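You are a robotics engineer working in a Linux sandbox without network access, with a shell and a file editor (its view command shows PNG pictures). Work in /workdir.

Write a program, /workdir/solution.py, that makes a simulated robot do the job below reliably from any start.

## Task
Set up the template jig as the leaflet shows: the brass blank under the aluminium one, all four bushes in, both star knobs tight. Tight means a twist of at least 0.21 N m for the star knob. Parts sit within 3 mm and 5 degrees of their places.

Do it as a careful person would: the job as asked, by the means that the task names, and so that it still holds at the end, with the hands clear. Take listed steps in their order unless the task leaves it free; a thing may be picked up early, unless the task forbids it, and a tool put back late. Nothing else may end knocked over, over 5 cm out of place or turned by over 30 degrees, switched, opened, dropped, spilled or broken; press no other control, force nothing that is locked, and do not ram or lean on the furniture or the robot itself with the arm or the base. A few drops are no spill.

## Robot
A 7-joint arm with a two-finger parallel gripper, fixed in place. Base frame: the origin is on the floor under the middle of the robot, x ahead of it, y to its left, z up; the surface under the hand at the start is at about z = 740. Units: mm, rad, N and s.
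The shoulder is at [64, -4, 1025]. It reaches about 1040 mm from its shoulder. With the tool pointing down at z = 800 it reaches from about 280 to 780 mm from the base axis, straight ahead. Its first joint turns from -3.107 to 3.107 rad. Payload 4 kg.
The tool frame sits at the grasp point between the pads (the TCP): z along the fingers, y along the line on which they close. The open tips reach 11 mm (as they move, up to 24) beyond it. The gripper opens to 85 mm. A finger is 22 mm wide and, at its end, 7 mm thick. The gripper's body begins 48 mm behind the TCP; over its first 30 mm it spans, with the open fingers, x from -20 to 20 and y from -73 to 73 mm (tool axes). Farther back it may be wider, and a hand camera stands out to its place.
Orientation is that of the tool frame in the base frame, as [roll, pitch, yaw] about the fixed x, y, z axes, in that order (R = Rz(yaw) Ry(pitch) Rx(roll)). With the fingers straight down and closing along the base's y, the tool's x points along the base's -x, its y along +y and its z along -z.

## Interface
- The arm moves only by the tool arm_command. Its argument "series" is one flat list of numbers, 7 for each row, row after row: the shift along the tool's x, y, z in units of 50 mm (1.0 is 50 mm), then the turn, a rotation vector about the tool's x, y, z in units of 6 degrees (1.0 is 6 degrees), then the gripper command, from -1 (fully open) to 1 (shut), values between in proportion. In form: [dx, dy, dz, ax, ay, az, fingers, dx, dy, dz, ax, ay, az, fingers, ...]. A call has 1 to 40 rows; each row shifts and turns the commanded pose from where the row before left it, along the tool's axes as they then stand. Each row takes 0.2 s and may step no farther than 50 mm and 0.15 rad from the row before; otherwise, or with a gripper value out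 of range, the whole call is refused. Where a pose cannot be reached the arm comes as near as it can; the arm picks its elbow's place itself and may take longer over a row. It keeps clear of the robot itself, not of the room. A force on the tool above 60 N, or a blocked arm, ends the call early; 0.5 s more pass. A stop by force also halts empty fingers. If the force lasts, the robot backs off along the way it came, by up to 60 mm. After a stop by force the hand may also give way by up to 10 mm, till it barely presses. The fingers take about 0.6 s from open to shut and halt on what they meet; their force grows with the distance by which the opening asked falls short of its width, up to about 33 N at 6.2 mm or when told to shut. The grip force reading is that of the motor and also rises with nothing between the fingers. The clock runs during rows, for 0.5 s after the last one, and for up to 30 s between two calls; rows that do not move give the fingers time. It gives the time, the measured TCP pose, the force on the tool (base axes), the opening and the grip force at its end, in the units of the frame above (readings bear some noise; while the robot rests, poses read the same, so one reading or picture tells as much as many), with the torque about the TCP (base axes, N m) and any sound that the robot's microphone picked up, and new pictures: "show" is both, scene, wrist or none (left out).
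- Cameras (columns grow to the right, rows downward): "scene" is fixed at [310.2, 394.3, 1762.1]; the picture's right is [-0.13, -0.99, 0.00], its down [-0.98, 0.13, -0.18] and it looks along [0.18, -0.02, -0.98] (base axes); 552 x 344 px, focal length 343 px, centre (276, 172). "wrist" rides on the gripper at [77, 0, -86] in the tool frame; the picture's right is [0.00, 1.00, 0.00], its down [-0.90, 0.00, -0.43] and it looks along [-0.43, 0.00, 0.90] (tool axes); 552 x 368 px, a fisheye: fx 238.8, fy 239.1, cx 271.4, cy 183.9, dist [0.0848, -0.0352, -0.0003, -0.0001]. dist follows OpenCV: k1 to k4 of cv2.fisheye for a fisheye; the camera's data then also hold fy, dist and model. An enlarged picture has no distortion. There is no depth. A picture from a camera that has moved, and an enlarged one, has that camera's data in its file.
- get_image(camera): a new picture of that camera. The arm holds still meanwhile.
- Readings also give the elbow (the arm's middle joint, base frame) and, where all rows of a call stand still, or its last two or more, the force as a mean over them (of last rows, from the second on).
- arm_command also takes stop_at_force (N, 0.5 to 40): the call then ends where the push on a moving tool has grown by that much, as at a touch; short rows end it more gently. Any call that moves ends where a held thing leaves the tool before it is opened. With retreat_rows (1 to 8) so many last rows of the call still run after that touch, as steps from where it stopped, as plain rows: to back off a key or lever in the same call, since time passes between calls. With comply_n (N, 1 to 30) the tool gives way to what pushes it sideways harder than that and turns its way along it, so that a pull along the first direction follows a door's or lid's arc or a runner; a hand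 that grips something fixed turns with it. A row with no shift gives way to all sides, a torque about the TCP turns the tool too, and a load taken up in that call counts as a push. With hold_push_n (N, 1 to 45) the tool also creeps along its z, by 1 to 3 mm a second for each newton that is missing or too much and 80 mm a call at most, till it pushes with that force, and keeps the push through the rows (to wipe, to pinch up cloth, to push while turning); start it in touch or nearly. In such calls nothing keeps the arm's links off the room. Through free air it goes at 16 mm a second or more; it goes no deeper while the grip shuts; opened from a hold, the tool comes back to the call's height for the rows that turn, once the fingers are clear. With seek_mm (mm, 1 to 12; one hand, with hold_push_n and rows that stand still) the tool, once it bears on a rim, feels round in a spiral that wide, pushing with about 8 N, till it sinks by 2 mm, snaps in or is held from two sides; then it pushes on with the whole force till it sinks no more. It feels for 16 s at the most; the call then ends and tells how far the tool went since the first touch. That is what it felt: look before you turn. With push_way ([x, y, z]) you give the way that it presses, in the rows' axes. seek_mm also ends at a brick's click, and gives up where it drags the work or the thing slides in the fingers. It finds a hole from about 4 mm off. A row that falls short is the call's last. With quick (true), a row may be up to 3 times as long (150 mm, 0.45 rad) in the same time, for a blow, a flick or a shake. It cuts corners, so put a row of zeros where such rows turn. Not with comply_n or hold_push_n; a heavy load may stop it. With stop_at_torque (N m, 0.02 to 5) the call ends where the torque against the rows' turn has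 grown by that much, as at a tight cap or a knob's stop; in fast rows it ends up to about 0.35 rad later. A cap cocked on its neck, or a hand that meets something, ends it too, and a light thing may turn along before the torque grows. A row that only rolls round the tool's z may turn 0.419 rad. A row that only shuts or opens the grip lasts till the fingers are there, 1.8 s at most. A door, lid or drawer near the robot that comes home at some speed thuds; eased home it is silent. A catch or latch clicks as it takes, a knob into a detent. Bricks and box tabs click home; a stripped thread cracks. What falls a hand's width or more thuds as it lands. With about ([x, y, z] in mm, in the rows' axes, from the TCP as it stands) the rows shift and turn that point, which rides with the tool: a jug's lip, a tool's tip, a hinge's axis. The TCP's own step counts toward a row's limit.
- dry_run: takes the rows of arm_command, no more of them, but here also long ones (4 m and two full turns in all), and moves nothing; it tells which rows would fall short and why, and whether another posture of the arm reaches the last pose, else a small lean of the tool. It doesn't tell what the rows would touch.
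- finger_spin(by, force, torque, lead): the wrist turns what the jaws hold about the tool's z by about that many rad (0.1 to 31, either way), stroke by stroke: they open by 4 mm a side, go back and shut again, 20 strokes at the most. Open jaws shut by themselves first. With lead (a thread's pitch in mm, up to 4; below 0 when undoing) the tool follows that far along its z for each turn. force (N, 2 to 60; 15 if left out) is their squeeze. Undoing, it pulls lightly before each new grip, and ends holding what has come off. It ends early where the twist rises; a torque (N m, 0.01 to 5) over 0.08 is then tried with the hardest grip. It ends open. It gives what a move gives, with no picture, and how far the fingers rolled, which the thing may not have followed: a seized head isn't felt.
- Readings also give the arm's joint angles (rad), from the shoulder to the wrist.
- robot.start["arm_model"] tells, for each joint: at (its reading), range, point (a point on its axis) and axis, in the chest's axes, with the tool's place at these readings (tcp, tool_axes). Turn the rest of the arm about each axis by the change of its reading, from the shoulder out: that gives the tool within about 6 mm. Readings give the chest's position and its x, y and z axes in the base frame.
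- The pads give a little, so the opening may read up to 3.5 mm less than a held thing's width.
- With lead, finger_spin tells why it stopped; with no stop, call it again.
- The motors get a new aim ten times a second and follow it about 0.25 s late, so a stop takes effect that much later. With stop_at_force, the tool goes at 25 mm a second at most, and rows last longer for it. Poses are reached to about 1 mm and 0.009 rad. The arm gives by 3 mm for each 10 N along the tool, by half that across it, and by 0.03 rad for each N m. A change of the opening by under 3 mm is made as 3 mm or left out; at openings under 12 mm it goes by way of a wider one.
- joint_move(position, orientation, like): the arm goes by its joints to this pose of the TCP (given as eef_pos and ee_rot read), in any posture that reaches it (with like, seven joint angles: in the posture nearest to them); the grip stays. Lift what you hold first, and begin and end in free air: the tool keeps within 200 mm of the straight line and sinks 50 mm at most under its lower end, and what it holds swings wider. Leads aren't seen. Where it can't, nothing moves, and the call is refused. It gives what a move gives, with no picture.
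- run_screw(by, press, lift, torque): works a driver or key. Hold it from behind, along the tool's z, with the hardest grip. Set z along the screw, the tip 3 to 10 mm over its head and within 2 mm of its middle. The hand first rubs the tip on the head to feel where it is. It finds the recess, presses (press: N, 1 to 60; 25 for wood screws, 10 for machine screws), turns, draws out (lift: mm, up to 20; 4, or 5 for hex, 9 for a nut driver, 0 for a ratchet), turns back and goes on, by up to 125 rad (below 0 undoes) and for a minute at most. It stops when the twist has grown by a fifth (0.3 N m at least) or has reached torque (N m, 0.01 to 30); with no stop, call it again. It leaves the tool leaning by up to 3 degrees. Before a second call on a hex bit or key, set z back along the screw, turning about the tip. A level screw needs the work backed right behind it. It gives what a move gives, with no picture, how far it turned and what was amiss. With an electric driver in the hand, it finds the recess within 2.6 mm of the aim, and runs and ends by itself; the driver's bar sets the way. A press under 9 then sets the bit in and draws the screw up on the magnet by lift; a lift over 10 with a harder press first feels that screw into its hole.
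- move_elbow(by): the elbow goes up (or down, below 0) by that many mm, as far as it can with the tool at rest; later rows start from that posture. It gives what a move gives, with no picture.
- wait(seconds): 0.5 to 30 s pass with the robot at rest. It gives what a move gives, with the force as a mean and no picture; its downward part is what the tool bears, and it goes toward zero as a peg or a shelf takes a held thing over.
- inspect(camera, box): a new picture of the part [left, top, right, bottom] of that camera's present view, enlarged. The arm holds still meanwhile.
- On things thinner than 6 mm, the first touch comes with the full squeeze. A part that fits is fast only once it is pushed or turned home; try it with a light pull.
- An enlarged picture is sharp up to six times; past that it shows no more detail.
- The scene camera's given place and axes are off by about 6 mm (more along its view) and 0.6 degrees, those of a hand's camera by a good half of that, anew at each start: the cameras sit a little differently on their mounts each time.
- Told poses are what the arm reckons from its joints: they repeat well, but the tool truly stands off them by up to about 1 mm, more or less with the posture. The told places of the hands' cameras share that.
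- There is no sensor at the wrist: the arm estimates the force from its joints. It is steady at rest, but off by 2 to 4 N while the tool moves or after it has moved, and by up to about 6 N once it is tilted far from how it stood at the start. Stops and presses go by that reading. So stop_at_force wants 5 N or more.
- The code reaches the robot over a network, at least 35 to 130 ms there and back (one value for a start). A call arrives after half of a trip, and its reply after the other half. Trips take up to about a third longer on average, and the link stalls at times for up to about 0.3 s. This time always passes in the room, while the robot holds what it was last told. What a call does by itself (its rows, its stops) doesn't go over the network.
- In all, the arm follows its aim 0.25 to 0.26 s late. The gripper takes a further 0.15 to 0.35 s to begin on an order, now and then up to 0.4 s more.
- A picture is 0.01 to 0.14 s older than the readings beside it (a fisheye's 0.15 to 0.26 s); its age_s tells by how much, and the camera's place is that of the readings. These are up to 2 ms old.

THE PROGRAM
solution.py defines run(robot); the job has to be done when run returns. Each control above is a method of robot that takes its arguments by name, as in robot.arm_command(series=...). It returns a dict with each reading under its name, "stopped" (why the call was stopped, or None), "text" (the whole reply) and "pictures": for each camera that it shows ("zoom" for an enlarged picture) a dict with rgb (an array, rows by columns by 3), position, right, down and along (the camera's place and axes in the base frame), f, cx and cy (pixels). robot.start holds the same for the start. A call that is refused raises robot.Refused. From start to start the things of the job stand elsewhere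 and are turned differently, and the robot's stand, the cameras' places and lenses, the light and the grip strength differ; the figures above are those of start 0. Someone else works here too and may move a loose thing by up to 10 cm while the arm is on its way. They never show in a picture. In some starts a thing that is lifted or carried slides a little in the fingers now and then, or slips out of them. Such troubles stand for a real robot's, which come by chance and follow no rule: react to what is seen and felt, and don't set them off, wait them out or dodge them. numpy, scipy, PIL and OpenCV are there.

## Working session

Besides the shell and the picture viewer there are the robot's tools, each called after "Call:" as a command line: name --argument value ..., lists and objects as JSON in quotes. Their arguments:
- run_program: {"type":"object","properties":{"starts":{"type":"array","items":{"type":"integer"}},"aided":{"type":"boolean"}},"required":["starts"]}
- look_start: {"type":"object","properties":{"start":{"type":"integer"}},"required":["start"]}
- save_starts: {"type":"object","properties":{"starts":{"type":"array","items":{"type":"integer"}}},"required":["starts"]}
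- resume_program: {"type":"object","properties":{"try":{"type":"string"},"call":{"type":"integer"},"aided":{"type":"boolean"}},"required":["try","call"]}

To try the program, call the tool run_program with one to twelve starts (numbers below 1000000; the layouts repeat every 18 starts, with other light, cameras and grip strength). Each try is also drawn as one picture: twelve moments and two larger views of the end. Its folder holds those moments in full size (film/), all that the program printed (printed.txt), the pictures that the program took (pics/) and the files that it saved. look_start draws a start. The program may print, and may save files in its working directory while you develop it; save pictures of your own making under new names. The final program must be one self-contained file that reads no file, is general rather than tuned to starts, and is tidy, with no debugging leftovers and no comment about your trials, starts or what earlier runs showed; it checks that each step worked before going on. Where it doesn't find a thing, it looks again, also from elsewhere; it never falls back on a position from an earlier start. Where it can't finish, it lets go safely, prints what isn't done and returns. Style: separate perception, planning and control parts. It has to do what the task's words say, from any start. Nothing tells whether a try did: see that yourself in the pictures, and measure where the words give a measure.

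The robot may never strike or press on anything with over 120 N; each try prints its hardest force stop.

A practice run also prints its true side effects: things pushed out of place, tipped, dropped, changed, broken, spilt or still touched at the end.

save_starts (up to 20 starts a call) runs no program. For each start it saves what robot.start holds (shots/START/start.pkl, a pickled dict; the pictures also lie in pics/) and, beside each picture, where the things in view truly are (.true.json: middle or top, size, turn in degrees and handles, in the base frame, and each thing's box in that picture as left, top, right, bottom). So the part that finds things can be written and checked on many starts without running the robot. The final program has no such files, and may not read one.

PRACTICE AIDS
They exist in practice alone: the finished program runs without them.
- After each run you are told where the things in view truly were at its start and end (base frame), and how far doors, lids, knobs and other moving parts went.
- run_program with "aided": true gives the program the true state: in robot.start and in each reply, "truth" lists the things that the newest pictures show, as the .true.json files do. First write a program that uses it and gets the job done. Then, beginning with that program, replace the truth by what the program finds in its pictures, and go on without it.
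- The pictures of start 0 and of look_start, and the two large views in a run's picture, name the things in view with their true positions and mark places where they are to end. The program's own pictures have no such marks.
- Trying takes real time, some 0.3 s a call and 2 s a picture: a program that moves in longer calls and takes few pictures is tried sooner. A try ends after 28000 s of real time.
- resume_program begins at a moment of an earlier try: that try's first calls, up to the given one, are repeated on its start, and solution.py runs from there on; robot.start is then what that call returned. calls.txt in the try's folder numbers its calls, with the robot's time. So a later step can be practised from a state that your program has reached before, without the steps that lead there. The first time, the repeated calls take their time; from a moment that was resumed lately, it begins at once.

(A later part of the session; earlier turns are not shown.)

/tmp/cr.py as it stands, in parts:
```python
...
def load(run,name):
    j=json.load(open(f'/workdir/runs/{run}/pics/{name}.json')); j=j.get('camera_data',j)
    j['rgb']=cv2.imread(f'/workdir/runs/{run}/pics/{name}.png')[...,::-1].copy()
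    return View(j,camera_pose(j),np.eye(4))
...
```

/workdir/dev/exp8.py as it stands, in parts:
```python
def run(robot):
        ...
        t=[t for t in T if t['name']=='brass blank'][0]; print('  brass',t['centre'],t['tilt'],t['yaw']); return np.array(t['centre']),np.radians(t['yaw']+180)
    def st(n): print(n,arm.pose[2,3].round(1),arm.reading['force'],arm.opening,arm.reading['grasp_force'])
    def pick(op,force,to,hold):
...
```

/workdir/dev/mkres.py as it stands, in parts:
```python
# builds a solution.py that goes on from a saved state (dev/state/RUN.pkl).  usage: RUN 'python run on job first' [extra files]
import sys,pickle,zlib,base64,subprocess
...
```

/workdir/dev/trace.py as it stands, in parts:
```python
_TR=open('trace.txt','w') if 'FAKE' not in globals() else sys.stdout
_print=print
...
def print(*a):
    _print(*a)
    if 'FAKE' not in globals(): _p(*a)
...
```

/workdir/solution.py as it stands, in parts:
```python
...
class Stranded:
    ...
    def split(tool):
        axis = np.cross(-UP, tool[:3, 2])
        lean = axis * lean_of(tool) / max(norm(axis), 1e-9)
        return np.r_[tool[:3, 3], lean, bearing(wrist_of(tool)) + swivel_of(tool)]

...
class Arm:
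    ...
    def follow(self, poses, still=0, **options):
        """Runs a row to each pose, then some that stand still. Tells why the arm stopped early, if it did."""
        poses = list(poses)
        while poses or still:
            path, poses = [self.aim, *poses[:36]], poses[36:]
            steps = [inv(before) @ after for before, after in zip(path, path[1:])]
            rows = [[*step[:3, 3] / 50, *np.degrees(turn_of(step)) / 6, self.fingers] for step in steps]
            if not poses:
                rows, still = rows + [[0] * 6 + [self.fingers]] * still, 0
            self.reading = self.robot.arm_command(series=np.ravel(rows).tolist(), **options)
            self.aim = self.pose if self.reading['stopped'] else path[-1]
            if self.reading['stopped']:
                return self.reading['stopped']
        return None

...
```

View /workdir/dev/a.png

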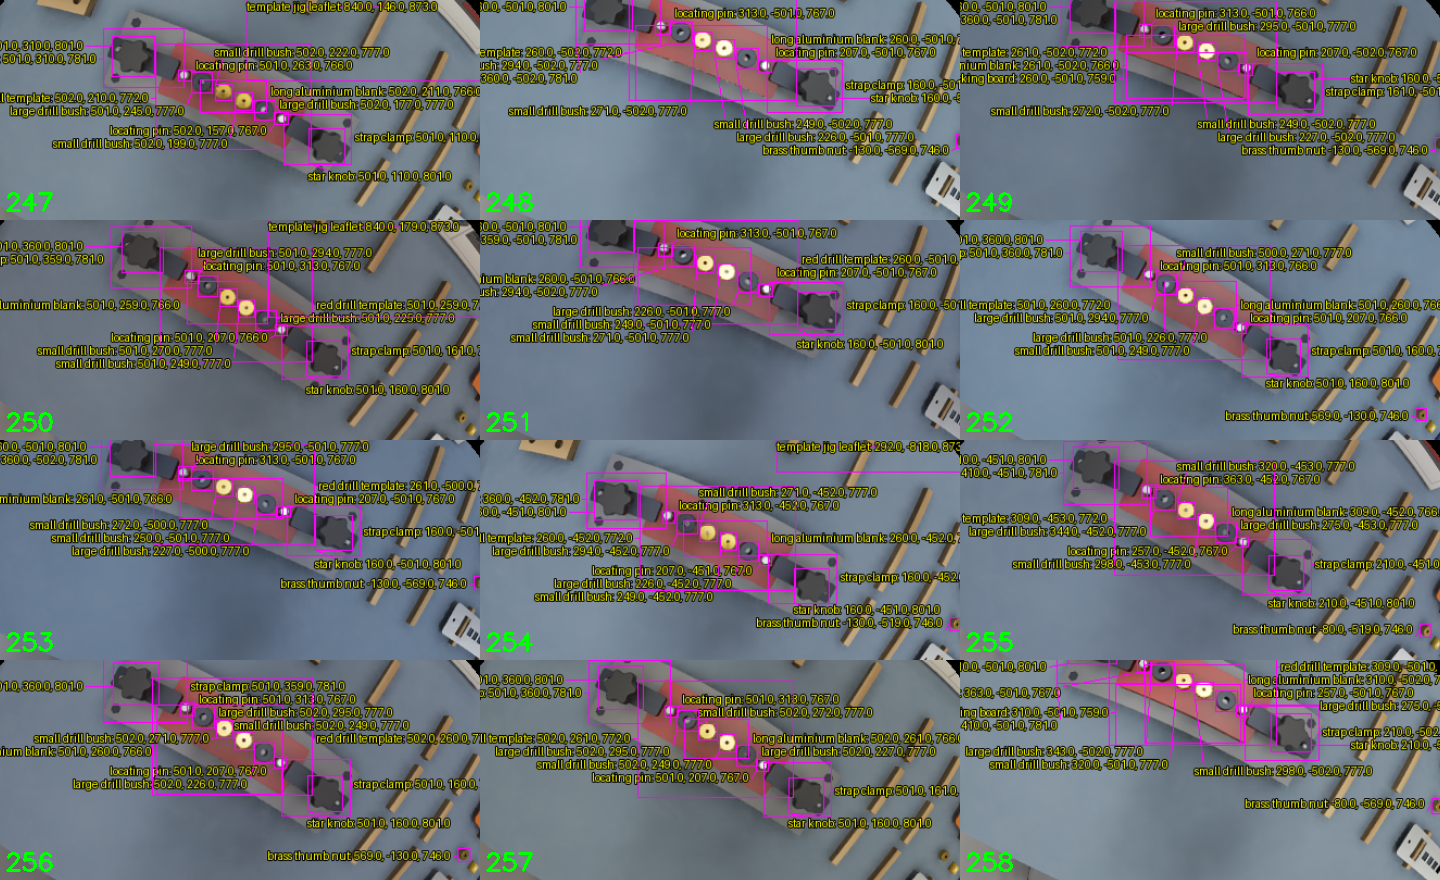

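View /workdir/dev/b.png

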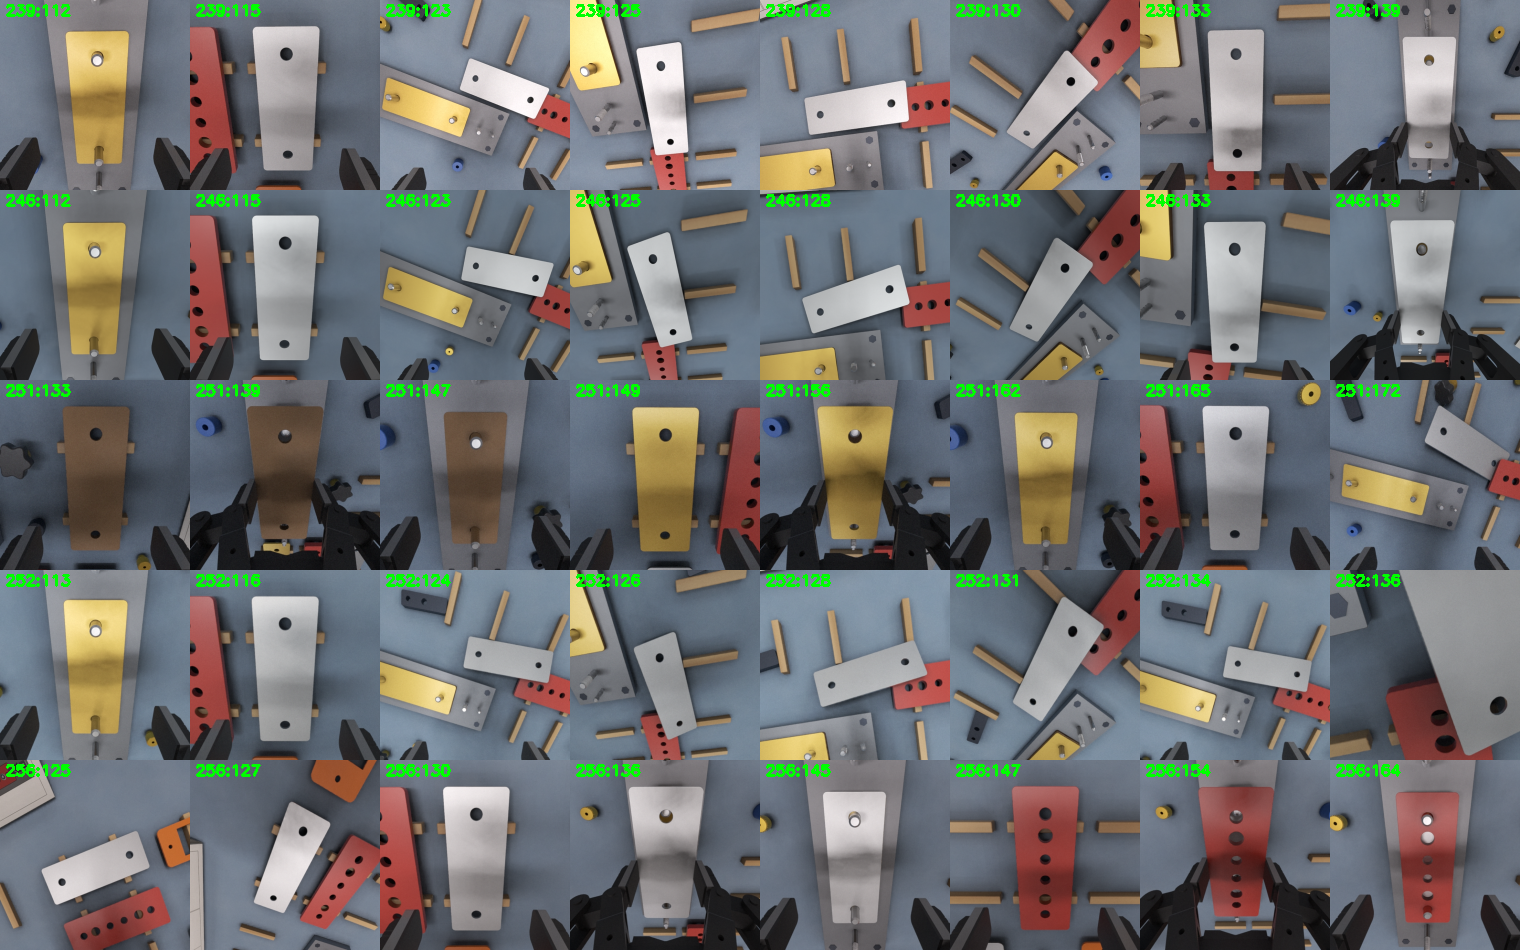

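```bash
cd /workdir; cat > /tmp/slips.py <<'E'
import pickle,glob,numpy as np,re
np.set_printoptions(precision=0,suppress=True)
for f in sorted(glob.glob('/workdir/runs/0[2-6]*/trace.txt')):
    t=open(f).read()
    if 'slipped' not in t or 'DROP' in open(f.replace('trace.txt','solution.py')).read(): continue
    try: log=pickle.load(open(f.replace('trace.txt','log.pkl'),'rb'))
    except Exception: continue
    for m in re.finditer(r'#(\d+) Trying again: the (.*) slipped',t):
        i=int(m[1]); k=i
        while k>0 and not (log[k][0]=='arm_command' and len(log[k][1]['series'])==7 and log[k][1]['series'][6]==1): k-=1
        j=next((q for q in range(k+1,i+1) if log[q][2].get('stopped')),i)
        a,b=log[k][2],log[j][2]
        if 'eef_pos' not in a or 'eef_pos' not in b: continue
        d=np.array(b['eef_pos'])-a['eef_pos']
        print(f.split('/')[-2],f'{m[2]:16s}','across',round(np.hypot(*d[:2])),'up',round(d[2]),'dt',round(b['t']-a['t'],1),'calls',j-k,'F',round(a['grasp_force']),str(b['stopped'])[:40])
E
python /tmp/slips.py
python -c "
import cv2,glob,numpy as np,re
ims=[]
for r in '062_start247 062_start248 062_start255'.split():
    fs=sorted(glob.glob(f'runs/{r}/pics/*_zoom.png'))
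    k={'062_start247':-23,'062_start248':-23,'062_start255':-28}[r]
    for f in fs[k:k+14]:
        c=cv2.resize(cv2.imread(f),(190,190),interpolation=cv2.INTER_AREA); cv2.putText(c,r[-3:]+':'+f.split('/')[-1][:3],(5,15),0,.5,(0,255,0),2); ims.append(c)
cv2.imwrite('dev/b.png',np.vstack([np.hstack(ims[i:i+7]) for i in range(0,42,7)]))
"
```

```text
020_start2 backing board    across 0 up 20 dt 1.8 calls 1 F 36 stopped in row 6: the held thing left th
021_start2 brass blank      across 1 up 20 dt 1.6 calls 1 F 37 stopped in row 6: the held thing left th
021_start6 strap clamp      across 1 up 20 dt 1.7 calls 1 F 41 stopped in row 6: the held thing left th
022_start10 strap clamp      across 61 up 74 dt 4.6 calls 2 F 44 stopped in row 11: the held thing left t
022_start3 locating pin     across 273 up 29 dt 4.7 calls 2 F 32 stopped in row 13: the held thing left t
022_start5 backing board    across 173 up 42 dt 5.7 calls 4 F 25 stopped in row 3: the held thing left th
035_start103 brass blank      across 1 up 21 dt 1.6 calls 1 F 29 stopped in row 6: the held thing left th
035_start105 brass blank      across 209 up 63 dt 4.3 calls 2 F 40 stopped in row 10: the held thing left t
035_start105 drill template   across 1 up 21 dt 1.6 calls 1 F 40 stopped in row 6: the held thing left th
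035_start109 drill template   across 17 up 65 dt 3.4 calls 2 F 37 stopped in row 4: the held thing left th
038_start113 large bush       across 15 up 59 dt 3.1 calls 2 F 32 stopped in row 4: the held thing left th
038_start113 strap clamp      across 234 up 80 dt 4.5 calls 2 F 32 stopped in row 11: the held thing left t
038_start114 strap clamp      across 4 up 75 dt 3.2 calls 2 F 33 stopped in row 4: the held thing left th
038_start115 aluminium blank  across 299 up 62 dt 5.1 calls 2 F 20 stopped in row 14: the held thing left t
038_start116 star knob        across 132 up 75 dt 4.0 calls 2 F 26 stopped in row 8: the held thing left th
038_start118 locating pin     across 273 up 30 dt 4.7 calls 2 F 20 stopped in row 13: the held thing left t
038_start119 brass blank      across 0 up 19 dt 1.4 calls 1 F 40 stopped in row 6: the held thing left th
038_start119 aluminium blank  across 192 up 63 dt 4.3 calls 2 F 39 stopped in row 9: the held thing left th
038_start121 large bush       across 0 up 20 dt 1.6 calls 1 F 34 stopped in row 6: the held thing left th
038_start121 strap clamp      across 44 up 74 dt 3.5 calls 2 F 35 stopped in row 5: the held thing left th
038_start121 strap clamp      across 40 up 74 dt 3.4 calls 2 F 34 stopped in row 5: the held thing left th
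038_start121 strap clamp      across 1 up 19 dt 1.4 calls 1 F 35 stopped in row 5: the held thing left th
038_start128 small bush       across 191 up 52 dt 4.0 calls 2 F 43 stopped in row 9: the held thing left th
038_start128 small bush       across 151 up 76 dt 5.2 calls 2 F 43 stopped in row 14: the held thing left t
041_start118 locating pin     across 317 up 34 dt 5.1 calls 2 F 20 stopped in row 14: the held thing left t
042_start128 small bush       across 255 up 53 dt 4.7 calls 2 F 43 stopped in row 10: the held thing left t
048_start130 aluminium blank  across 219 up 19 dt 12.3 calls 8 F 33 stopped in row 6: the force on the tool 
057_start214 backing board    across 1 up 19 dt 1.5 calls 1 F 22 stopped in row 5: the held thing left th
057_start219 backing board    across 129 up 50 dt 4.0 calls 2 F 41 stopped in row 6: the held thing left th
060_start231 large bush       across 243 up 68 dt 4.6 calls 2 F 35 stopped in row 11: the held thing left t
```

View /workdir/dev/b.png

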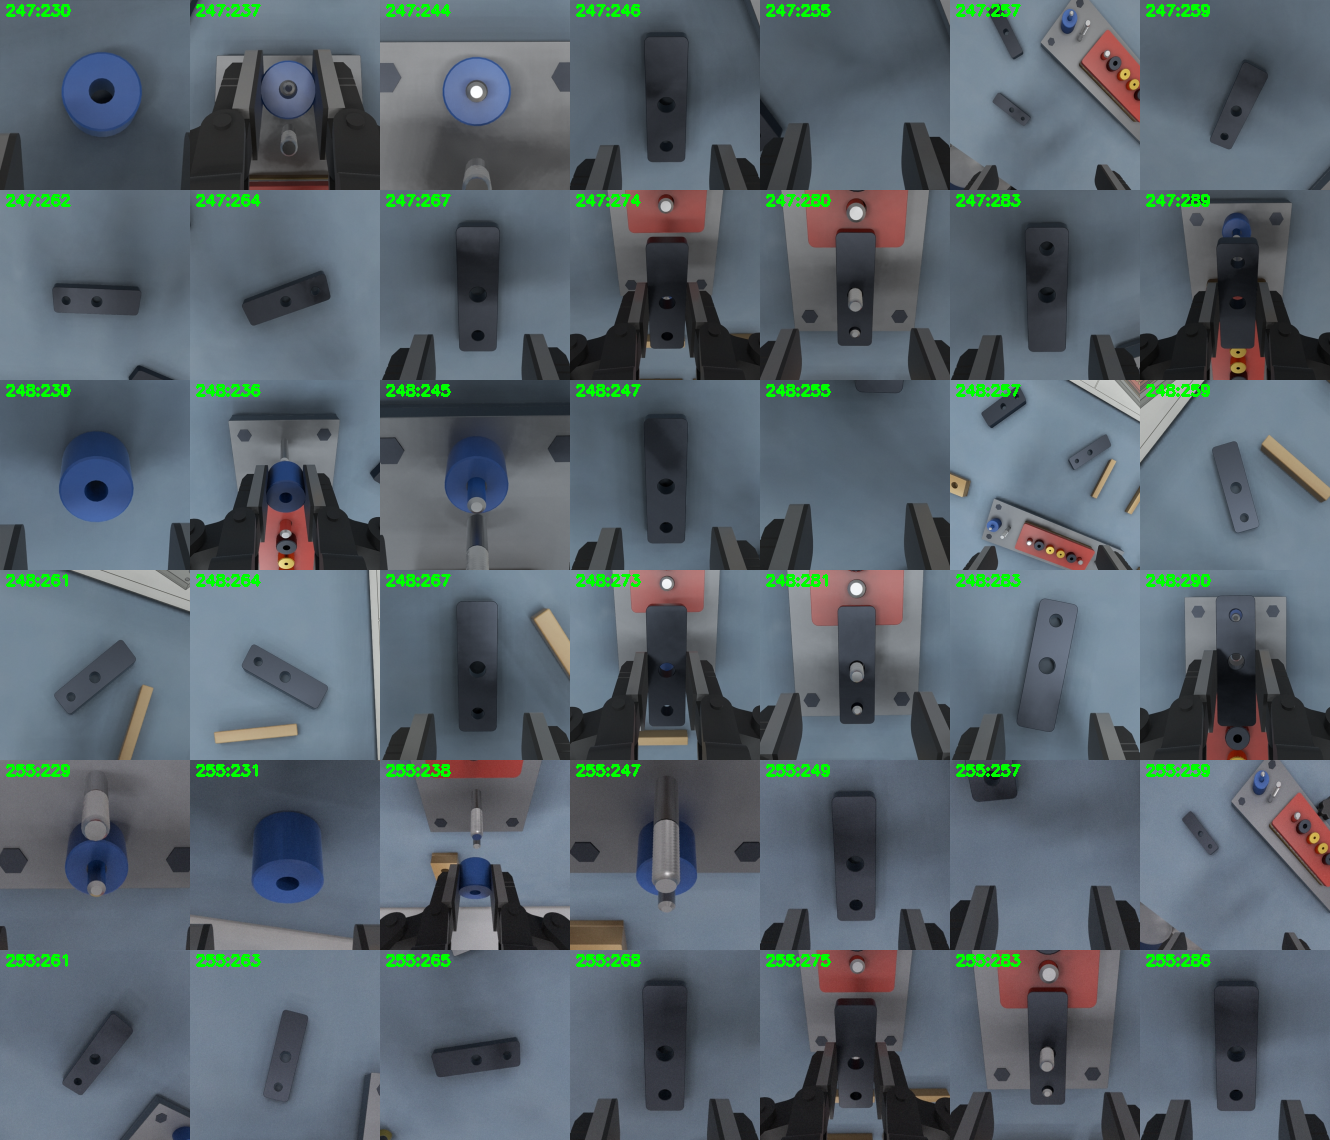

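```bash
cd /workdir; cmp solution.py runs/062_start258/solution.py && cmp solution.py runs/061_start235/solution.py && echo same; grep -n "open(\|pickle\|truth\|TODO\|trial\|debug" solution.py; grep -n "print(" solution.py; cat runs/06[12]_*/printed.txt | sort | uniq -c | sort -rn; grep -l slipped runs/06[12]_*/printed.txt | wc -l
python -c "
import cv2,glob,numpy as np
ims=[]
for f in sorted(glob.glob('runs/062_start251/pics/*_zoom.png'))[15:27]:
    c=cv2.resize(cv2.imread(f),(220,220),interpolation=cv2.INTER_AREA); cv2.putText(c,f.split('/')[-1][:3],(5,15),0,.5,(0,255,0),2); ims.append(c)
cv2.imwrite('dev/b.png',np.vstack([np.hstack(ims[i:i+6]) for i in (0,6)]))
"
```

```text
same
1910:                print(f'Trying again: {setback}.')
1975:        print(f'Stopping: {trouble}.')
1977:    print('Not done: ' + '; '.join(job.undone()) if job.undone() else 'The jig is set up and both knobs are tight.')
     24 The jig is set up and both knobs are tight.
      5 Trying again: the aluminium blank slipped out of the fingers.
      3 Trying again: the strap clamp slipped out of the fingers.
      3 Trying again: the strap clamp does not lie as it was seen.
      3 Trying again: the fingers did not close on the strap clamp.
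      1 Trying again: the star knob does not lie as it was seen.
      1 Trying again: the small bush does not lie as it was seen.
      1 Trying again: the small bush did not stay as it was put.
      1 Trying again: the locating pin slipped out of the fingers.
      1 Trying again: the locating pin did not stay as it was put.
      1 Trying again: the large bush does not lie as it was seen.
      1 Trying again: the heel spacer slipped out of the fingers.
      1 Trying again: the fingers did not close on the star knob.
6
```

View /workdir/dev/b.png

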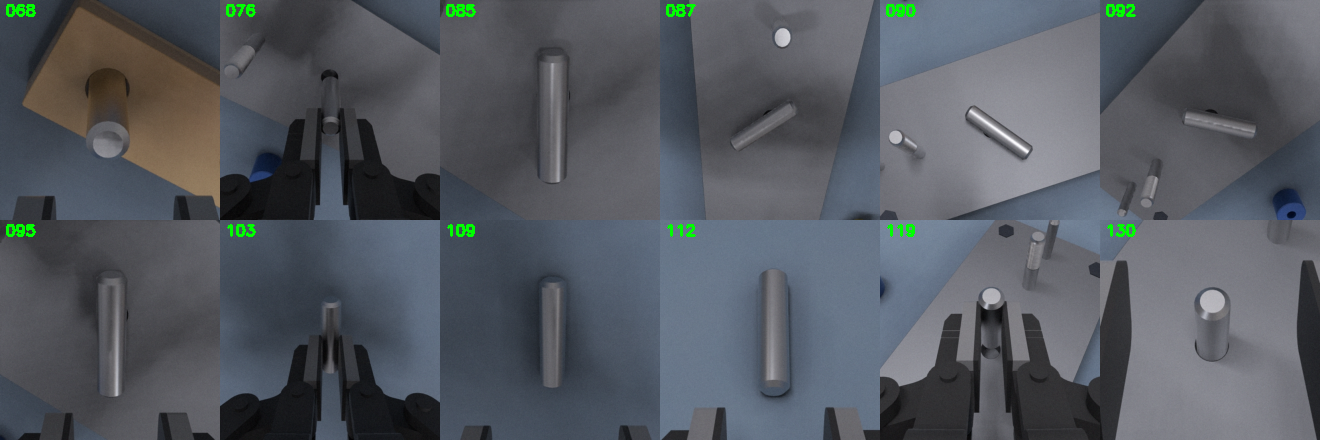

